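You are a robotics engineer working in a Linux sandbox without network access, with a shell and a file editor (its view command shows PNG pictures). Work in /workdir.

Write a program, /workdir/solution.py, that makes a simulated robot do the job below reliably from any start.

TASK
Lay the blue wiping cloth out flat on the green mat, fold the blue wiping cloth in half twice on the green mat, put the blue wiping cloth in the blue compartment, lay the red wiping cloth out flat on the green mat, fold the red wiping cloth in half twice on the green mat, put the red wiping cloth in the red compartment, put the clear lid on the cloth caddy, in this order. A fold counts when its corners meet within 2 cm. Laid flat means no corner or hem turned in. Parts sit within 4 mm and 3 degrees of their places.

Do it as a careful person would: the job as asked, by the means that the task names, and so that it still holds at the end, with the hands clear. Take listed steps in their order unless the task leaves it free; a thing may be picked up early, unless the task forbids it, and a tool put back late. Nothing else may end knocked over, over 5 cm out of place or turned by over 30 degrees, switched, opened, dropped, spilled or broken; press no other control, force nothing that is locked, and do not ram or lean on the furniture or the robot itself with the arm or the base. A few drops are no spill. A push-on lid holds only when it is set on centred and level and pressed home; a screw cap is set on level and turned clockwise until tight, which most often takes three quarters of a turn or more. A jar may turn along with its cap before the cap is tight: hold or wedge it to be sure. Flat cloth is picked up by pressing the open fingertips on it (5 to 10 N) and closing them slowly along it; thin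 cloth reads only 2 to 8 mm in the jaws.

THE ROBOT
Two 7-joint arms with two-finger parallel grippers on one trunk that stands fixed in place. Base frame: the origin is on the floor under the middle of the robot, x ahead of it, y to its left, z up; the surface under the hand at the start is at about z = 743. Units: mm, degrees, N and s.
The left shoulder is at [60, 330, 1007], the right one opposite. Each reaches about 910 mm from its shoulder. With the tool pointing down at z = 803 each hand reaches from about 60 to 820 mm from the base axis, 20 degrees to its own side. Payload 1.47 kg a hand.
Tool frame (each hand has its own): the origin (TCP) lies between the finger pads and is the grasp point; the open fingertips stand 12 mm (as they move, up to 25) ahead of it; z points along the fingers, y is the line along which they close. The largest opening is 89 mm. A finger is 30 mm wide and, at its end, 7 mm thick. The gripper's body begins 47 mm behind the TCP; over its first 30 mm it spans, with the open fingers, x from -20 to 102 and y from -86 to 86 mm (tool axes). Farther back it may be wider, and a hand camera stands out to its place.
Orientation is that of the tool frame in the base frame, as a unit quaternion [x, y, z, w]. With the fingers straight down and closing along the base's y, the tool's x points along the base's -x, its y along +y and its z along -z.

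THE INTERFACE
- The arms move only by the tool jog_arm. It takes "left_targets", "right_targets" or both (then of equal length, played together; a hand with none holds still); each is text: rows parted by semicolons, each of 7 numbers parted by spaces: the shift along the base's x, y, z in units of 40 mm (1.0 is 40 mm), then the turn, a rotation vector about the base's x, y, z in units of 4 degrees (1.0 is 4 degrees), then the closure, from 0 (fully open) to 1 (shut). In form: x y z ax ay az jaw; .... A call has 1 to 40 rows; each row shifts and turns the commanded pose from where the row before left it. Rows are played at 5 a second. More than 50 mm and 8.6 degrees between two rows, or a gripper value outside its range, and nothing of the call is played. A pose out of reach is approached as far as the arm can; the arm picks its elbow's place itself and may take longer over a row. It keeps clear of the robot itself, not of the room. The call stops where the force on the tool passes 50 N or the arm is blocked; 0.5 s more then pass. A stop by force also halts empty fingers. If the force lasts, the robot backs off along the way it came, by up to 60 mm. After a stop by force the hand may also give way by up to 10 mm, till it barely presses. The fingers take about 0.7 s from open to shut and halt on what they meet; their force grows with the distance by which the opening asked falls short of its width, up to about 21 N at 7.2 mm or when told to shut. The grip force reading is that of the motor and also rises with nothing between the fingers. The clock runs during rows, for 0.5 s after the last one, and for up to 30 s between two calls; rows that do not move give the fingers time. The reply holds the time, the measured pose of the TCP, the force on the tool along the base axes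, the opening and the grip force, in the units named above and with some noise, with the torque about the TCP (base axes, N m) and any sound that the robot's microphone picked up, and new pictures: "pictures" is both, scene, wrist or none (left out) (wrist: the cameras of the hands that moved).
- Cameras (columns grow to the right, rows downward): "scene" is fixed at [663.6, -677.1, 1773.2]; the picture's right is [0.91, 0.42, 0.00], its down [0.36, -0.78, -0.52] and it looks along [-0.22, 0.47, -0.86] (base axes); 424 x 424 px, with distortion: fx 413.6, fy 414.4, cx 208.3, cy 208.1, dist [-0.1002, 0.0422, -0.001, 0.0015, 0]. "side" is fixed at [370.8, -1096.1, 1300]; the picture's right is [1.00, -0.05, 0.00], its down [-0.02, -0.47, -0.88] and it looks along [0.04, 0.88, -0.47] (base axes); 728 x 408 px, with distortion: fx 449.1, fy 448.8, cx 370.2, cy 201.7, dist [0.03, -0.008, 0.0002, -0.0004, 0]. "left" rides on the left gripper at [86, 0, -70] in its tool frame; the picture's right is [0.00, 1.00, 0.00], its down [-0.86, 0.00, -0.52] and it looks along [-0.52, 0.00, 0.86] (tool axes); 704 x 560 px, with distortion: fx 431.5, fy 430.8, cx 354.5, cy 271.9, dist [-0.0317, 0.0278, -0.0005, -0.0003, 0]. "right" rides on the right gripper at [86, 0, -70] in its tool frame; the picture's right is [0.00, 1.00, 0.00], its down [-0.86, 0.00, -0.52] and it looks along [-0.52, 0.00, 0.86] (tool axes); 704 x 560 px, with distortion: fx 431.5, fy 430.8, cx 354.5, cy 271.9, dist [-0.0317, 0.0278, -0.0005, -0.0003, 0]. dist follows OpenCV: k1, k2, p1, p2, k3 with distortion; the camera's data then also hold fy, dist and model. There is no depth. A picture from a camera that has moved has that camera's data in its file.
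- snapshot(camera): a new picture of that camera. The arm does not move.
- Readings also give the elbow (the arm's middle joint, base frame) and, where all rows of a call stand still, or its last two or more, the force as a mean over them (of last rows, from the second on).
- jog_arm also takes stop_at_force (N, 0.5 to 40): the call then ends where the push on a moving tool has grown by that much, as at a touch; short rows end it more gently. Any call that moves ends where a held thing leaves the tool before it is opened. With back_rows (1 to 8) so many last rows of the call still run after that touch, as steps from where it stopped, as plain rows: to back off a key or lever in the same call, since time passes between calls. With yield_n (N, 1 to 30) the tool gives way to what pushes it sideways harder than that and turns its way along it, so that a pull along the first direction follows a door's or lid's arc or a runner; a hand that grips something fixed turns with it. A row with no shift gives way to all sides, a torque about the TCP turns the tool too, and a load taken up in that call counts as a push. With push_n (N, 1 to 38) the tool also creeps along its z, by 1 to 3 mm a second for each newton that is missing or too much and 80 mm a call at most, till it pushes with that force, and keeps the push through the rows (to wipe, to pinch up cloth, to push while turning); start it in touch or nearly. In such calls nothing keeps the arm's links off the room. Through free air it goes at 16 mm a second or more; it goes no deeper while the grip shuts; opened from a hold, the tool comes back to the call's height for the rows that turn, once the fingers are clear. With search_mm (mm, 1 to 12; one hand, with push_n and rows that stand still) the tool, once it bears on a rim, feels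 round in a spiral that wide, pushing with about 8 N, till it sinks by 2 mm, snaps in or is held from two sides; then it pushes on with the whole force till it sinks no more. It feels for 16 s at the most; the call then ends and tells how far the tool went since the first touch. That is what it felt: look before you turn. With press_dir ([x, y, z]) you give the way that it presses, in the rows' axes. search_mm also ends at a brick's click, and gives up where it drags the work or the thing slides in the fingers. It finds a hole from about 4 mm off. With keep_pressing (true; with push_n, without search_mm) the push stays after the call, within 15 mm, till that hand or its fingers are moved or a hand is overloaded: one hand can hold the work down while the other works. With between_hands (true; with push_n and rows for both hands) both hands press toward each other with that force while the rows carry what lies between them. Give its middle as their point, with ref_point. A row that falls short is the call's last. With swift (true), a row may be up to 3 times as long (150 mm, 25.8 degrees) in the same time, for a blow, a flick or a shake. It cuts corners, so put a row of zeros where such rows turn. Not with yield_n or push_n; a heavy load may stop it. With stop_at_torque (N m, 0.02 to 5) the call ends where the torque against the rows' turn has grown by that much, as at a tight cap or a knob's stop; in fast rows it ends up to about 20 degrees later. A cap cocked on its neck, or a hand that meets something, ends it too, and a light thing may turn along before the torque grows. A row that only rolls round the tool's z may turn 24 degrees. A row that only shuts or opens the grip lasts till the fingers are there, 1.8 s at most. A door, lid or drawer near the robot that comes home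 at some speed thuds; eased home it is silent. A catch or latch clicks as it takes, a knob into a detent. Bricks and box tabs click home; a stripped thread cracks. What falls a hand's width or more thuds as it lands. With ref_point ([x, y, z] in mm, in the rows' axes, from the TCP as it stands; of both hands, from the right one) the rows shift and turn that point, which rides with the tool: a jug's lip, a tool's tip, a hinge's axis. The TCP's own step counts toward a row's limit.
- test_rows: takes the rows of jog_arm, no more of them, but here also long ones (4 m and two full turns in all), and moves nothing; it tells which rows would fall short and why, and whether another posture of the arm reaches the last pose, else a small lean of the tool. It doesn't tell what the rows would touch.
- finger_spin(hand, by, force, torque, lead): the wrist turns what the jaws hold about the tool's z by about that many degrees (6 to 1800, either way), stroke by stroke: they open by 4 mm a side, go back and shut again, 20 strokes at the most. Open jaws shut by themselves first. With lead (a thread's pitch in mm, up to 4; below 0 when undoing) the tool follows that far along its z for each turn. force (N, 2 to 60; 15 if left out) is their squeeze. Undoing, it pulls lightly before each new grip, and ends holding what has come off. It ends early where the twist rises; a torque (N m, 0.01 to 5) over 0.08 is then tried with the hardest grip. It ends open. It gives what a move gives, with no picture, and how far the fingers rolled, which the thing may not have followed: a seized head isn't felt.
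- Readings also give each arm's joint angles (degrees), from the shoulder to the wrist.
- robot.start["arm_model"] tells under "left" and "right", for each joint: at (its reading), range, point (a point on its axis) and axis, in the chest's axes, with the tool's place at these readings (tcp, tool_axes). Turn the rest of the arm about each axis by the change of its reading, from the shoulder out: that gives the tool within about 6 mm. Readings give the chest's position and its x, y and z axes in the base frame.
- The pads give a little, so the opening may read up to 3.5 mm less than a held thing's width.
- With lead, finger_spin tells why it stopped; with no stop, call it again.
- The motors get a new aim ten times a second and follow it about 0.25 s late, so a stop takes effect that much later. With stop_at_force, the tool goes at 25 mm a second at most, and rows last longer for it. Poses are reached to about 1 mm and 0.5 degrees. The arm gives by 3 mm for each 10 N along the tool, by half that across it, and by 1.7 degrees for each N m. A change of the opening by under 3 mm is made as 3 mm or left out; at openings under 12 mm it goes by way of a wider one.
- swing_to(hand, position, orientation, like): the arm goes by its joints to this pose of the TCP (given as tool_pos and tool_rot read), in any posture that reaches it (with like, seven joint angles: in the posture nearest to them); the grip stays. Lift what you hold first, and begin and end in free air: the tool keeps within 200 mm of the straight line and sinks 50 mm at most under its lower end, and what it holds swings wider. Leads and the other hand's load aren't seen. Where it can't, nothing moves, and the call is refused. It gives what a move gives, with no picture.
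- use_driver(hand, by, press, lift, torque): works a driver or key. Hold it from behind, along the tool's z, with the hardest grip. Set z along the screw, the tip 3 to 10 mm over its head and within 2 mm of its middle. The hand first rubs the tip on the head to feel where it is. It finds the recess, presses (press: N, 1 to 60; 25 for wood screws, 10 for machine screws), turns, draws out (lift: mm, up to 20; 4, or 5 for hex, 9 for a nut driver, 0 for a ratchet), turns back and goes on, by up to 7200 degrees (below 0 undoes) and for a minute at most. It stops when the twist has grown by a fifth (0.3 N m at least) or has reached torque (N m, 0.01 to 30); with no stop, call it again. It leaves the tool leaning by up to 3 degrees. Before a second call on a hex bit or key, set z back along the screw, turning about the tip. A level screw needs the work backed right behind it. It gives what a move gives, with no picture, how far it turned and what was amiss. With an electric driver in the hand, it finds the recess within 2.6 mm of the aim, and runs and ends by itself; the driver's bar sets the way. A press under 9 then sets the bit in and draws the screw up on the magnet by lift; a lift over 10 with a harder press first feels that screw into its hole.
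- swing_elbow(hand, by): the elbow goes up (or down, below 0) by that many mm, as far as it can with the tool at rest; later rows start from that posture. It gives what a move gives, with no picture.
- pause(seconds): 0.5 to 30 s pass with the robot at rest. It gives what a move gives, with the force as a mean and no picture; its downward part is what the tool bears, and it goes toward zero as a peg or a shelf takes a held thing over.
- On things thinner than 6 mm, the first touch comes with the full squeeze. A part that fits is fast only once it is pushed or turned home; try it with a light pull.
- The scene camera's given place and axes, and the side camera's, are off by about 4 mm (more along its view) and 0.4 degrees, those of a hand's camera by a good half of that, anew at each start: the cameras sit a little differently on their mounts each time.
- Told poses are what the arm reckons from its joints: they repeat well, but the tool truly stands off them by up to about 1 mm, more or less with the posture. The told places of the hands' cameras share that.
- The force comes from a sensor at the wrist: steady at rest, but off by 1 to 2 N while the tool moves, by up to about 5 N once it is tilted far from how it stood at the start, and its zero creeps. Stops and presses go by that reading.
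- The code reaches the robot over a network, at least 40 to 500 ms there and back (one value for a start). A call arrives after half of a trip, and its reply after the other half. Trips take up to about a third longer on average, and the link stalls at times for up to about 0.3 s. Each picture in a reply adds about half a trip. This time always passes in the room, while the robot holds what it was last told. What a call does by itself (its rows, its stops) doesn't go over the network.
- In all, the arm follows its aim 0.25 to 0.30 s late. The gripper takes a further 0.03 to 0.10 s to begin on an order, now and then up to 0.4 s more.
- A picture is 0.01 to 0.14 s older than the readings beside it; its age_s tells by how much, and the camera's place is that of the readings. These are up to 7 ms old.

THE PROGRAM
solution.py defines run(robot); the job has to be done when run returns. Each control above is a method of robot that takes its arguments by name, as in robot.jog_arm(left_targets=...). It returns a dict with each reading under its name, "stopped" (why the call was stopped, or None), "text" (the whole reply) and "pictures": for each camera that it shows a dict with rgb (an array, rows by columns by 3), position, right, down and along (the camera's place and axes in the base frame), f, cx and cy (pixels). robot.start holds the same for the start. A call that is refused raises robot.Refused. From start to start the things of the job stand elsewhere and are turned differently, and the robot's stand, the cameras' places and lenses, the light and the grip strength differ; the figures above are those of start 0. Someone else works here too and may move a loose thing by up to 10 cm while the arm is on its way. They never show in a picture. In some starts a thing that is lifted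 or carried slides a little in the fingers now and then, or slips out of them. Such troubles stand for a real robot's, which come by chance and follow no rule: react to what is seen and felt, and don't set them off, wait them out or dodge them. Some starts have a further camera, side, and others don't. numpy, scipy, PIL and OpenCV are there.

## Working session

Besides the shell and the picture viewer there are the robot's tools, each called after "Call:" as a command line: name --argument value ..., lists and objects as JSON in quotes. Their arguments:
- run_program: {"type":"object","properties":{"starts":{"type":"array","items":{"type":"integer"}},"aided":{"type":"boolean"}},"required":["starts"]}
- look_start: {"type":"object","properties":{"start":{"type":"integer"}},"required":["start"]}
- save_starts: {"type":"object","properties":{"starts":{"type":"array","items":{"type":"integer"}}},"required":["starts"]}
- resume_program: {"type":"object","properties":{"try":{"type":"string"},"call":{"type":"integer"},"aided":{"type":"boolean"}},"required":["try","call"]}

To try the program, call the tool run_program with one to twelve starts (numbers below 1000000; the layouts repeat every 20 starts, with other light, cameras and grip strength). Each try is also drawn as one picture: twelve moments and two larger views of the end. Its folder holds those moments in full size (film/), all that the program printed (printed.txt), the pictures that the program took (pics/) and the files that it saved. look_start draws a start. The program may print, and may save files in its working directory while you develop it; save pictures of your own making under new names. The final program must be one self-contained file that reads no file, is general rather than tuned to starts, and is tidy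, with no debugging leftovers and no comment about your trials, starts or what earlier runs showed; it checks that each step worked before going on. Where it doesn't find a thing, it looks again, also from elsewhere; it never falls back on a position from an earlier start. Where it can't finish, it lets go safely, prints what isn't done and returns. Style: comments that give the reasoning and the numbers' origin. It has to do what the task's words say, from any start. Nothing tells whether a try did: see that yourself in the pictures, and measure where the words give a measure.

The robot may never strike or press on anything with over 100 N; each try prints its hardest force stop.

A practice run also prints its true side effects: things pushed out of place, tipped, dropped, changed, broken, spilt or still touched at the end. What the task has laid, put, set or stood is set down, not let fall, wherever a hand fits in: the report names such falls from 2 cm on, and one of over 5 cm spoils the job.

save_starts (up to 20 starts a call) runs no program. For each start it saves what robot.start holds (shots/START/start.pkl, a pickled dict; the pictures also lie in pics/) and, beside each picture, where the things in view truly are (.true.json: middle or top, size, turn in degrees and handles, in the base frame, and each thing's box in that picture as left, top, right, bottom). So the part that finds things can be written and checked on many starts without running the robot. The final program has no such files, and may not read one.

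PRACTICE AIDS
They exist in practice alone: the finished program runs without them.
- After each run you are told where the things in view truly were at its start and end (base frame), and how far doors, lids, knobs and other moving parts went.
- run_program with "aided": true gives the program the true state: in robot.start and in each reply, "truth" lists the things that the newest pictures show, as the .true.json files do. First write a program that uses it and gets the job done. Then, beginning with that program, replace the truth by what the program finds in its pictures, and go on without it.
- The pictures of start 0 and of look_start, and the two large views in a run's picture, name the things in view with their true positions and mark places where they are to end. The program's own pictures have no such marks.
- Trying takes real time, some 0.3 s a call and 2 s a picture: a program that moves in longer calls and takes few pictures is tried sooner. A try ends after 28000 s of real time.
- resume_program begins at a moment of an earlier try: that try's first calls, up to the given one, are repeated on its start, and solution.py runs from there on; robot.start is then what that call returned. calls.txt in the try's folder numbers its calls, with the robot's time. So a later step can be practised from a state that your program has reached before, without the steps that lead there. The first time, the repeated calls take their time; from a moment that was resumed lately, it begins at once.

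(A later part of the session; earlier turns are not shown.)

View /workdir/t.png

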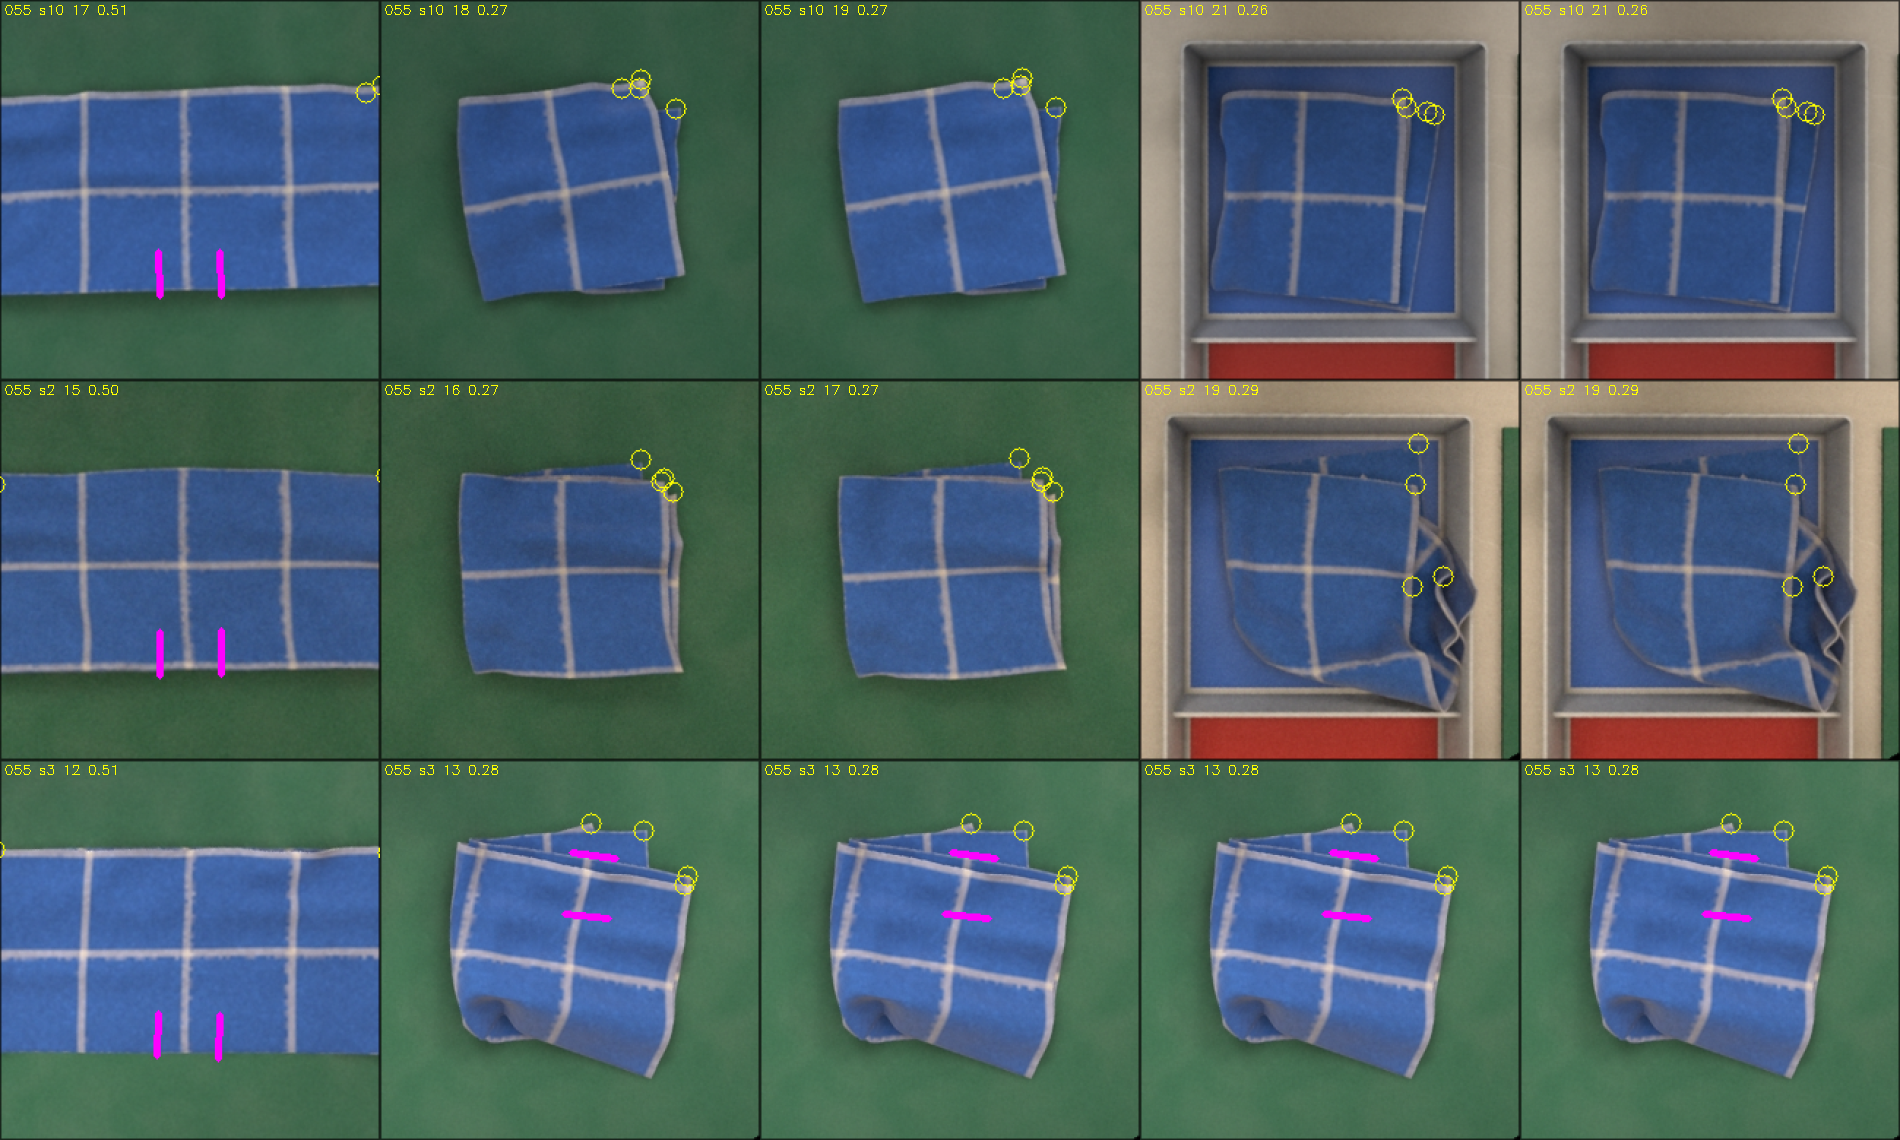

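```bash
cd /workdir; wc -l src/*.py dev/t10.py dev/log.py; cat src/a_motion.py
```

```text
  332 src/a_motion.py
  351 src/b_vision.py
  198 src/c_cloth.py
  666 src/d_job.py
   61 dev/t10.py
  123 dev/log.py
 1731 total
"""Lay out, fold twice and stow two wiping cloths, then put the lid on their caddy.

Units are mm, degrees and N, in the base frame. A pose is
[x, y, z of the shut fingertips, yaw, pitch, roll, opening].
"""
import cv2
import numpy as np
from scipy.ndimage import map_coordinates
from scipy.spatial.transform import Rotation

HANDS = ("left", "right")
OTHER = {"left": "right", "right": "left"}
OUTWARD = {"left": 1.0, "right": -1.0}
MAT_Z = 743.0       # top of the mat, as the task gives it
TABLE_Z = 740.0     # the mat is 3 mm thick
TRAVEL_Z = 840.0    # clears the caddy's rim (50 mm) and a crumpled cloth (60 mm)
TIP = 24.5          # shut fingertips ahead of the TCP
CAMERA = np.array([86.0, 0.0, -70.0 - TIP])  # hand camera from the fingertips, tool axes
LOOK_PITCH = 31.2   # the camera leans by this much, so this pitch points it straight down
REACH = 632.0       # shoulder to wrist: the links add up to 649, less a margin
GIVE = 0.33         # mm that the arm gives along the tool for each N
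# Yaws that joint 7 allows (its range is 350 degrees, the middle is not at yaw 0).
YAW_RANGE = {"left": (-15.0, 300.0), "right": (-300.0, 15.0)}
# Side by side the hands point their cameras the same way: facing cameras would meet.
PAIR_YAW = {"left": 90.0, "right": -270.0}
# Joint angles of either arm with its elbow up, well inside all limits (the arms are mirror images).
EASY_POSTURE = [45.0, -40.0, -35.0, 138.0, -22.0, 78.0, -158.0]


class Trouble(Exception):
    """A step did not work; the caller lets go, looks again and starts it anew."""


class FellShort(Trouble):
    """An arm met a joint's limit or its own body."""


# ---------------------------------------------------------------- geometry

def unit(v):
    v = np.asarray(v, float)
    return v / max(np.linalg.norm(v), 1e-9)


def length(v):
    return float(np.linalg.norm(v))


def across(v):
    """v turned by 90 degrees in the table's plane."""
    return np.array([-v[1], v[0]])


def heading(turn):
    return np.array([np.cos(np.radians(turn)), np.sin(np.radians(turn))])


def pose(xy, z, yaw, opening=0.0, pitch=0.0):
    return np.array([xy[0], xy[1], z, yaw, pitch, 0.0, opening], float)


def changed(p, by=(0, 0, 0), **fields):
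    p = np.array(p, float)
    for name, value in fields.items():
        p[("x", "y", "z", "yaw", "pitch", "roll", "opening").index(name)] = value
    p[:3] += by
    return p


FINGERS_DOWN = np.diag([-1.0, 1.0, -1.0])


def orientation(yaw, pitch, roll):
    """The roll is about a level line and the pitch about the jaws' own axis, so a held ridge stays level."""
    return FINGERS_DOWN @ Rotation.from_euler("ZXY", [-yaw, roll, pitch], degrees=True).as_matrix()


def yaw_for(hand, ridge, near):
    """The yaw next to `near` that lays the fingers' width along the line `ridge`."""
    low, high = YAW_RANGE[hand]
    yaws = np.degrees(np.arctan2(ridge[1], ridge[0])) + 180.0 * np.arange(-3, 4)
    yaws = yaws[(yaws >= low) & (yaws <= high)]
    return float(yaws[np.argmin(abs(yaws - near))])


def tip_shortfall(opening):
    """How far open fingertips stand behind shut ones: they swing on 55 mm links."""
    return TIP + 30.0 - np.sqrt(55.0 ** 2 - (opening / 2 - 9.0) ** 2)


def hand_balls(tcp, axes, opening):
    """The hand as balls (centres, radii): fingers, body, camera, its strut, box, wrist."""
    half = opening / 2
    balls = np.array([
        [0, half + 6, 5, 19], [0, -half - 6, 5, 19], [0, half + 22, -40, 22],
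        [0, -half - 22, -40, 22], [0, 22, -70, 40], [0, -22, -70, 40], [0, 0, -125, 52],
        [88, 0, -78, 22], [58, 0, -105, 14], [-48, 0, -95, 27], [0, 0, -185, 46],
        [0, 0, -245, 52], [0, 0, -280, 52]], float)
    return tcp + balls[:, :3] @ axes.T, balls[:, 3]


# ---------------------------------------------------------------- motion

class Arms:
    """Turns poses into jog rows and keeps the two hands off each other."""

    def __init__(self, robot):
        self.robot = robot
        self.reading = dict(robot.start)
        self.shoulder = {h: np.array([60.0, 330.0 * s, 1007.0]) for h, s in zip(HANDS, (1, -1))}
        self.pose, self.aim = {}, {}
        self.camera_error = {h: np.zeros(2) for h in HANDS}  # along the picture's right and down
        for hand in HANDS:
            width = self.width(hand)
            self.pose[hand] = pose((0, 0), 0, 0, width if width > 12 else 0.0)
            self.resync(hand)

    def width(self, hand):
        return self.reading[hand + "_grip_width"]

    def force(self, hand):
        return np.array(self.reading[hand + "_contact_force"], float)

    def axes(self, hand):
        return Rotation.from_quat(self.reading[hand + "_tool_rot"]).as_matrix()

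    def tip(self, hand):
        return np.array(self.reading[hand + "_tool_pos"]) + TIP * self.axes(hand)[:, 2]

    def resync(self, hand):
        """After a stop the rows go on from where the hand is, not from where it was sent."""
        axes, force, p = self.axes(hand), self.force(hand), self.pose[hand]
        p[:3] = self.tip(hand) - GIVE / 2 * (force + axes[:, 2] * (force @ axes[:, 2]))
        turn, p[5], p[4] = Rotation.from_matrix(FINGERS_DOWN @ axes).as_euler("ZXY", degrees=True)
        # Joint 7 reads about -135 at yaw 0; that tells which full turn the yaw is in.
        rough = OUTWARD[hand] * (self.reading[hand + "_joint angles"][6] + 135.0)
        p[3] = rough + (-turn - rough + 180) % 360 - 180
        self.aim[hand] = (p[:3] - TIP * axes[:, 2], axes)

    def stretch_of(self, hand, tip, axes):
        """Shoulder to wrist. The wrist lies 247 behind the TCP and 76 off the tool's axis."""
        v = self.shoulder[hand] - (tip - (TIP + 247.0) * axes[:, 2])
        along = v @ axes[:, 2]
        return np.hypot(along, np.sqrt(max(v @ v - along ** 2, 0.0)) - 76.0)

    def reaches(self, hand, xy):
        """Whether the hand gets to the table there with its fingers straight down."""
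        away = length(np.asarray(xy) - self.shoulder[hand][:2])
        return away > 170 and self.stretch_of(hand, np.array([*xy, MAT_Z]), FINGERS_DOWN) <= REACH

    def frame(self, hand, p):
        """TCP and axes of a pose. Beyond the reach, the fingers lean outward to get there."""
        axes = orientation(*p[3:6])
        if self.stretch_of(hand, p[:3], axes) > REACH:
            hinge = np.cross(unit([*(p[:2] - self.shoulder[hand][:2]), 0]), [0, 0, 1])
            low, high = 0.0, np.radians(50)
            for _ in range(9):
                lean = (low + high) / 2
                leant = Rotation.from_rotvec(hinge * lean).as_matrix() @ axes
                low, high = (lean, high) if self.stretch_of(hand, p[:3], leant) > REACH else (low, lean)
            axes = leant
        return p[:3] - TIP * axes[:, 2], axes

    def dip(self, hand, p):
        """How far the lowest corner of leaning fingertips (30 by 5 mm) lies under their middle."""
        return float(abs(self.frame(hand, p)[1][2, :2]) @ [15, p[6] / 2 + 5])

    def gap(self, poses):
        """Free space between the hands; a hand that is not named stays where it is."""
        both = {**self.pose, **poses}
        (a, ra), (b, rb) = (hand_balls(*self.frame(h, both[h]), both[h][6]) for h in HANDS)
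        return float((np.linalg.norm(a[:, None] - b, axis=2) - ra[:, None] - rb).min())

    def plan(self, ways, step, hold):
        """Rows (one pose for each hand) through the waypoints, `step` mm apart at most."""
        ways = {h: np.atleast_2d(np.array(w, float)) for h, w in ways.items()}
        rows, at = [], {h: self.pose[h] for h in ways}
        for i in range(max(map(len, ways.values()))):
            to = {h: w[min(i, len(w) - 1)] for h, w in ways.items()}
            count = 1
            for h in ways:
                lean = [Rotation.from_matrix(self.frame(h, p)[1] @ orientation(*p[3:6]).T)
                        for p in (at[h], to[h])]
                turn = length((to[h] - at[h])[3:6]) + 1.5 * np.degrees((lean[0] * lean[1].inv()).magnitude())
                # A row may be 50 mm and 8.6 degrees long.
                count = max(count, length((to[h] - at[h])[:3]) / step, turn / 8.0)
            count = int(np.ceil(count - 1e-6))
            rows += [{h: at[h] + (to[h] - at[h]) * k / count for h in ways} for k in range(1, count + 1)]
            at = to
        return rows + [at] * hold

    def is_clear(self, rows):
        limit = min(6.0, self.gap({}) - 1.0)
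        return all(self.gap(row) >= limit for row in rows)

    def jog_rows(self, rows):
        """Rows as numbers for jog_arm, with the frames they lead to; long ones are split."""
        out, aim = [], dict(self.aim)
        for row in rows:
            goal = {h: self.frame(h, p) for h, p in row.items()}
            steps = {h: (tcp - aim[h][0], Rotation.from_matrix(axes @ aim[h][1].T).as_rotvec(degrees=True))
                     for h, (tcp, axes) in goal.items()}
            parts = int(max(max(length(s) / 49.5, length(t) / 8.5) for s, t in steps.values())) + 1
            numbers = {h: [*(s / 40 / parts), *(t / 4 / parts), np.clip(1 - row[h][6] / 89, 0, 1)]
                       for h, (s, t) in steps.items()}
            for k in range(1, parts + 1):
                frames = {h: (aim[h][0] + s * k / parts,
                              Rotation.from_rotvec(t * k / parts, degrees=True).as_matrix() @ aim[h][1])
                          for h, (s, t) in steps.items()}
                out.append((row, numbers, frames))
            aim.update(goal)
        return out

    def move(self, ways, step=44.0, hold=0, **options):
        """Play the waypoints of one hand or both. Returns whether a touch ended the call."""
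        rows = self.plan(ways, step, hold)
        if not self.is_clear(rows):
            raise Trouble("the hands would touch each other")
        rows = self.jog_rows(rows)
        for first in range(0, len(rows), 40):
            part = rows[first:first + 40]
            targets = {h + "_targets": ";".join(" ".join("%.5f" % v for v in numbers[h])
                                                for _, numbers, _ in part) for h in ways}
            reply = self.robot.jog_arm(**targets, **options)
            self.reading.update(reply)
            astray = False
            for h in ways:
                self.pose[h], self.aim[h] = part[-1][0][h].copy(), part[-1][2][h]
                turned = np.degrees(Rotation.from_matrix(self.axes(h) @ self.aim[h][1].T).magnitude())
                off = length(self.tip(h) - self.pose[h][:3]) - GIVE * length(self.force(h))
                if reply["stopped"] or off > 6 or turned > 4 or "push_n" in options:
                    self.resync(h)
                    astray = astray or off > 15 or turned > 20
            if reply["stopped"] and "stop_at_force" in options:
                return True
            if reply["stopped"]:
                raise Trouble(reply["stopped"])
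            if astray:
                raise FellShort("an arm fell short of its way")
        return False

    def shift(self, hands, by=(0, 0, 0), step=44.0, hold=0, **fields):
        self.move({h: changed(self.pose[h], by, **fields) for h in hands}, step, hold)

    def spin(self, hand, yaw):
        """Turn an empty upright hand on the spot: rows that only roll may be 24 degrees."""
        p = self.pose[hand]
        count = int(abs(yaw - p[3]) / 23) + 1
        rows = [{hand: changed(p, yaw=y)} for y in np.linspace(p[3], yaw, count + 1)[1:]]
        upright = self.aim[hand][1][2, 2] < -0.9999 and self.frame(hand, p)[1][2, 2] < -0.9999
        if upright and self.is_clear(rows):
            row = "0 0 0 0 0 %.5f %.5f" % ((yaw - p[3]) / count / 4, np.clip(1 - p[6] / 89, 0, 1))
            turn = Rotation.from_euler("z", yaw - p[3], degrees=True).as_matrix()
            self.reading.update(self.robot.jog_arm(**{hand + "_targets": ";".join([row] * count)}))
            self.pose[hand], self.aim[hand] = rows[-1][hand], (self.aim[hand][0], turn @ self.aim[hand][1])
            if self.reading["stopped"] or length(self.axes(hand) - self.aim[hand][1]) > 0.1:
                self.resync(hand)

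    def raise_elbows(self, hands=HANDS):
        """To spare a far turned wrist an arm drops its elbow inward, into the other arm's way."""
        for hand in hands:
            self.reading.update(self.robot.swing_elbow(hand=hand, by=250.0))

    def wound_up(self, hand):
        """Whether the arm has drifted toward the limits of its shoulder, upper arm, forearm or wrist."""
        joints = self.reading[hand + "_joint angles"]
        return abs(joints[0]) > 152 or abs(joints[2]) > 163 or abs(joints[4]) > 100 or joints[5] < 0

    def unwind(self, hand):
        """Swing a hand to its own side, into an easy posture, and no lower than it is."""
        if self.pose[hand][2] < 940:
            self.shift([hand], z=950.0)
        place = [380.0, 330.0 * OUTWARD[hand], max(1010.0, float(self.pose[hand][2]) + TIP)]
        try:
            self.reading.update(self.robot.swing_to(
                hand=hand, position=place, orientation=[0.0, 1.0, 0.0, 0.0], like=EASY_POSTURE))
        except self.robot.Refused:
            self.raise_elbows([hand])
        self.resync(hand)

    def travel(self, goals):
        """Take empty hands to their goals; an arm that falls short tries on in another posture."""
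        for attempt in range(3):
            for h in goals:
                if attempt == 2 or self.wound_up(h):
                    self.unwind(h)
            try:
                return self.travel_once(goals)
            except FellShort:
                if attempt == 2:
                    raise
                self.raise_elbows()

    def travel_once(self, goals):
        """Go over everything on the table, or straight if the goal is close by."""
        low = [h for h in goals if self.pose[h][2] < TRAVEL_Z - 15]
        if low and any(abs(goals[h][3] - self.pose[h][3]) > 110 for h in low):
            self.shift(low, z=TRAVEL_Z)
        for h, goal in goals.items():
            if abs(goal[3] - self.pose[h][3]) > 110:
                self.spin(h, goal[3])

        def way(h):
            here, goal = self.pose[h], goals[h]
            if length((goal - here)[:4]) < 25:
                return [goal]
            points = [changed(here, z=TRAVEL_Z)] if here[2] < TRAVEL_Z - 15 else []
            return points + ([changed(goal, z=TRAVEL_Z)] if goal[2] < TRAVEL_Z - 15 else []) + [goal]

        if self.is_clear(self.plan({h: way(h) for h in goals}, 46.0, 0)):
            self.move({h: way(h) for h in goals}, 46.0)
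            return
        # One after the other, beginning with the hand that has its way free.
        for h in sorted(goals, key=lambda h: not self.is_clear(self.plan({h: way(h)}, 46.0, 0))):
            self.move({h: way(h)}, 46.0)

    def picture(self, camera):
        reply = self.robot.snapshot(camera=camera)
        self.reading.update(reply)
        shot = dict(reply["pictures"][camera])
        if camera in HANDS:
            shot["hand"] = (self.tip(camera), self.axes(camera), self.width(camera))
            shot["position"] = shot["position"] - self.camera_error[camera] @ [shot["right"], shot["down"]]
        return shot


def look_pose(xy, height, yaw):
    """Puts the hand's camera `height` over xy, looking straight down past open fingers."""
    # The fingers stand in one side of the picture; the shift moves xy away from them.
    xy = np.asarray(xy) + 0.09 * height * np.array([np.cos(np.radians(yaw)), np.sin(np.radians(yaw))])
    tip = np.array([*xy, MAT_Z + height]) - orientation(yaw, LOOK_PITCH, 0) @ CAMERA
    return pose(tip, tip[2], yaw, 89.0, LOOK_PITCH)
```

```bash
cd /workdir; cat src/c_cloth.py
```

```text
# ---------------------------------------------------------------- handling cloth

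HELD = 1.0          # shut jaws read 0, a pinch of cloth 1.5 or more
DOUBLE = 3.5        # one layer reads 3.2 at most, two mostly read 3.6 or more
JAMMED = 8.5        # more than four layers read: the cloth stands crosswise between the jaws
CLEAR = 14.0        # a hem is carried this much over a ramp's top: dragged the wrong way, it would tuck


def yaw_along(hand, way):
    """The yaw that puts the camera on the side `way`, or the nearest that the wrist allows."""
    low, high = YAW_RANGE[hand]
    middle = (low + high) / 2
    yaw = np.degrees(np.arctan2(-way[1], -way[0]))
    return float(np.clip(middle + (yaw - middle + 180) % 360 - 180, low, high))


def ramp(drop, doubt, shallow=4.0):
    """Travel and height of a hand that lays down a cloth that hangs by drop +- doubt.

    A hem tucks under if the cloth is stood on it. So the way falls by only 1 in `shallow`
    while the hem may be touching down. It never gets steeper than 1 in 1, for then the
    hand would pay out more cloth than it covers ground, and that makes a pleat.
    """
    rod = drop - doubt
    points = [(0.0, drop + doubt)]
    for z, run in ((rod - 6, shallow), (0.8 * rod - 5, 2.0), (35.0, 1.0), (30.0, 3.0)):
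        points.append((points[-1][0] + run * (points[-1][1] - z), z))
    return points


def roll_for(yaw, way, lean):
    """The roll that makes the fingertips trail by `lean` when the hand goes along `way`."""
    return lean * np.sign(np.array([-np.sin(np.radians(yaw)), np.cos(np.radians(yaw))]) @ way)


class Handling:
    """What the hands can do with a cloth: pinch, hang, stretch, lay down, let go."""

    def __init__(self, arms):
        self.arms = arms

    def touch(self, poses, press):
        """Set the fingertips down on the cloth; returns poses that push by `press`."""
        arms, down = self.arms, {}
        for h, p in poses.items():
            # Fingertips on cloth stand 2 mm over what it lies on.
            down[h] = changed(p, (0, 0, 2 + arms.dip(h, p) - tip_shortfall(p[6]) - GIVE * press))
        arms.travel({h: changed(p, (0, 0, 14 + GIVE * press)) for h, p in down.items()})
        zero = {h: arms.force(h)[2] for h in poses}
        for _ in range(7):
            arms.move(down, 8.0, hold=1)
            push = {h: arms.force(h)[2] - zero[h] for h in poses}
            down = {h: changed(down[h], (0, 0, GIVE * (f - press) - 0.7 * (f < 1))) for h, f in push.items()}
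            if all(max(1.0, 0.8 * press - 1.5) <= f <= press + 6 for h, f in push.items()):
                return down
        raise Trouble("the fingertips do not come to rest on the cloth")

    def closing(self, p, pace):
        """Poses that shut the fingers by `pace` mm a row, with their tips at one height.

        Openings under 12 mm go by way of a wider one, so the steps end at 13. The slight
        turns keep the rows at their pace: a row that only shuts waits for the fingers.
        """
        along = orientation(*p[3:6])[:, 2]
        widths = [*np.linspace(p[6], 13, int(p[6] / pace)), 0, 0, 0]
        return [changed(p, (tip_shortfall(w) - tip_shortfall(p[6])) * along, opening=w, yaw=p[3] + 0.6 * (k % 2))
                for k, w in enumerate(widths, 1)]

    def pinch(self, holds, opening=36.0, press=4.0, floor=MAT_Z, pace=9.0):
        """Press the open fingertips on the cloth, close them along it, and lift a little.

        A narrow, light pinch takes the top layer alone; by a fold, a firm one takes both.
        """
        poses = {h: pose(xy, floor, yaw, opening) for h, (xy, yaw) in holds.items()}
        ways = {h: self.closing(p, pace) for h, p in self.touch(poses, press).items()}
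        self.arms.move({h: way + [changed(way[-1], (0, 0, up)) for up in (8, 20)] for h, way in ways.items()})

    def pinch_top(self, holds, inward, press, floor):
        """Pinch the top layer alone: after a miss or a double pinch a hand tries farther `inward`."""
        for tries_left in (2, 1, 0):
            self.pinch(holds, press=press, floor=floor)
            widths = {h: self.arms.width(h) for h in holds if not HELD <= self.arms.width(h) < DOUBLE}
            if not widths or not tries_left:
                break
            self.let_go(widths, 10.0)
            holds = {h: (holds[h][0] + inward[h], holds[h][1]) for h in widths}
            press = 8.0 if min(widths.values()) < HELD else 2.5
        self.check_holds(inward)

    def scoop(self, hand, edge, inward, yaw):
        """Take all layers of a fold: one fingertip stands on the stack, the other sweeps the fold up to it."""
        arms, deep, opening = self.arms, V["deep"], V["deep"] + V["off"]
        anchor, side = edge + deep * inward, roll_for(yaw, -inward, 1.0)
        # Level fingers feel the stack with the inner tip; rolled ones feel the mat with the outer tip.
        heights = []
        for roll, floor in ((0.0, MAT_Z + 3.5), (12.0, MAT_Z - 1.5)):
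            p = changed(pose(anchor - opening / 2 * inward, floor, yaw, opening), roll=side * roll)
            self.touch({hand: p}, 4.0)
            heights.append(arms.tip(hand)[2] + tip_shortfall(opening) - arms.dip(hand, p))
        stack = np.clip(heights[0] - heights[1], 3.0, 8.0)
        way = []
        for k, w in enumerate([opening, opening, *np.linspace(opening, 13, 7)[1:], 0, 0, 0]):
            # The roll grows as the jaws close, which keeps the sweeping tip down on the mat.
            roll = side * np.degrees(np.arcsin((stack + V["bite"]) / (max(w, 20.0) + 5)))
            axes = orientation(yaw, 0.0, roll)
            jaw = axes[:, 1] * np.sign(axes[:2, 1] @ inward)
            tip = [*anchor, heights[1] + stack - GIVE * V["spress"]] - w / 2 * jaw + tip_shortfall(w) * axes[:, 2]
            way.append(changed(pose(tip, tip[2], yaw + 0.6 * (k % 2), w), roll=roll))
        arms.move({hand: way})
        print("     scoop", np.round(np.array(heights) - MAT_Z, 1), arms.width(hand), arms.force(hand))

    def stroke(self, hand, xy, yaw, opening, by, press):
        """Draw the fingertips a little way over a stack: its top goes with them, its bottom stays."""
        p = self.touch({hand: pose(xy, MAT_Z + 3.5, yaw, opening)}, press)[hand]
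        end = changed(p, (*by, 0))
        self.arms.move({hand: [end, end, changed(end, (0, 0, 8))]}, 4.0)
        self.arms.shift([hand], (0, 0, 60))

    def check_holds(self, hands):
        for h in hands:
            if self.arms.width(h) < HELD:
                raise Trouble("the %s hand holds no cloth" % h)

    def let_go(self, hands, rise=90.0):
        """Open where the hands are; rise slowly until the fingers are off the cloth."""
        self.arms.move({h: [changed(self.arms.pose[h], (0, 0, up), opening=40.0)
                            for up in (1, 2, 10, rise)] for h in hands})

    def smooth_out(self, hand, opening):
        """Undo a pinch where it was made: the fingertips press on the cloth as they open."""
        p = changed(self.arms.pose[hand], z=MAT_Z + 2, pitch=0.0)
        way = [changed(p, (0, 0, 8)), p] + [changed(p, (0, 0, -tip_shortfall(w)), opening=w, yaw=p[3] + 0.6 * (k % 2))
                                            for k, w in enumerate(np.linspace(13, opening, 7))]
        self.arms.move({hand: way + [changed(way[-1], (0, 0, up)) for up in (0, 8, 90)]})

    def spread(self, hands, way):
        """Undo a pinch at a hem: open while pressing, and draw the hem out along `way`."""
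        ways = {}
        for h in hands:
            p = self.arms.pose[h]
            p = changed(p, z=MAT_Z + 2 + self.arms.dip(h, p) - GIVE * 5)
            # The rear finger all but stands on the cloth, while the front one takes the hem along.
            ways[h] = [p] + [changed(p, (*((w / 2 + 8 * w / 44) * np.asarray(way)), -tip_shortfall(w)), opening=w)
                             for w in (13.0, 21.0, 29.0, 37.0, 44.0, 44.0)]
            ways[h] += [changed(ways[h][-1], (0, 0, up)) for up in (8, 90)]
        self.arms.move(ways)

    def slip_off(self, hands, way):
        """Let go of a fold with leaning fingers: forward first, or they would flick it back."""
        self.arms.move({h: [changed(self.arms.pose[h], (*(u * np.asarray(way)), up), opening=18.0)
                            for u, up in ((1, 1), (3, 2), (14, 5), (30, 14), (36, 80))] for h in hands})

    def stretch(self, most):
        """Part the hands until the cloth is taut, or to `most`; returns how far apart they may stay."""
        arms = self.arms
        line = (arms.pose["left"] - arms.pose["right"])[:2]
        if length(line) > most - 10:
            return length(line)
        part = (most - length(line)) / 2 * unit(line)
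        taut = arms.move({h: changed(arms.pose[h], (*(OUTWARD[h] * part), 15)) for h in HANDS}, 3.7, stop_at_force=3.5)
        self.check_holds(HANDS)
        # A stop comes 0.25 s late, which is about 4 mm for each hand.
        return length((arms.pose["left"] - arms.pose["right"])[:2]) - 8 * taut

    def carry_pair(self, middle, z, span, yaws=None, lean=0.0):
        """Lift a cloth by both hands, `span` apart, to hang along y.

        The hands turn with the line between them, unless their yaws are given.
        """
        arms = self.arms
        left, right = arms.pose["left"][:2], arms.pose["right"][:2]
        here, turn = (left + right) / 2, np.arctan2(*(left - right))
        yaws = yaws or {h: arms.pose[h][3] + np.degrees(turn) for h in HANDS}
        # A camera between the hands needs 200 mm of span and two need 240; else their hands lean apart.
        inward = [h for h in HANDS if abs(yaws[h]) < 180]
        pitch = {h: np.clip(0.6 * (160 + 40 * len(inward) - span), 0, 28) * (h in inward) for h in HANDS}
        ways = {h: [] for h in HANDS}
        for part, rise in ((0.0, 0.08), (0.2, 0.6), (0.45, 0.92), (0.75, 1.0), (1.0, 1.0)):
            line = np.array([np.sin(turn * (1 - part)), np.cos(turn * (1 - part))])
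            for h in HANDS:
                p = arms.pose[h]
                to = pose(here + part * (middle - here) + OUTWARD[h] * span / 2 * line, p[2] + rise * (z - p[2]),
                          p[3] + part * (yaws[h] - p[3]), 0.0, min(1.0, 0.5 + rise) * pitch[h])
                ways[h].append(changed(to, roll=part * roll_for(yaws[h], (1, 0), lean)))
        arms.move(ways, 46.0, hold=2)
        self.check_holds(HANDS)

    def lay(self, hands, way, points, land=2.0, step=28.0, back=12.0):
        """Draw a hanging cloth down along `way` by a ramp of (travel, height) points."""
        arms, way = self.arms, np.asarray(way, float)
        # Going back while landing leaves slack, so that the held part is not pulled under.
        end = points[-1][0]
        points = [*points, (end - back / 3, 22), (end - back * 2 / 3, 16), (end - back, land + 2), (end - back, land)]
        ways = {h: [changed(arms.pose[h], (*(u * way), 0), z=MAT_Z + z) for u, z in points] for h in hands}
        arms.move({h: [changed(p, (0, 0, arms.dip(h, ways[h][-1]))) for p in ways[h]] for h in hands}, step)
        self.check_holds(hands)
```

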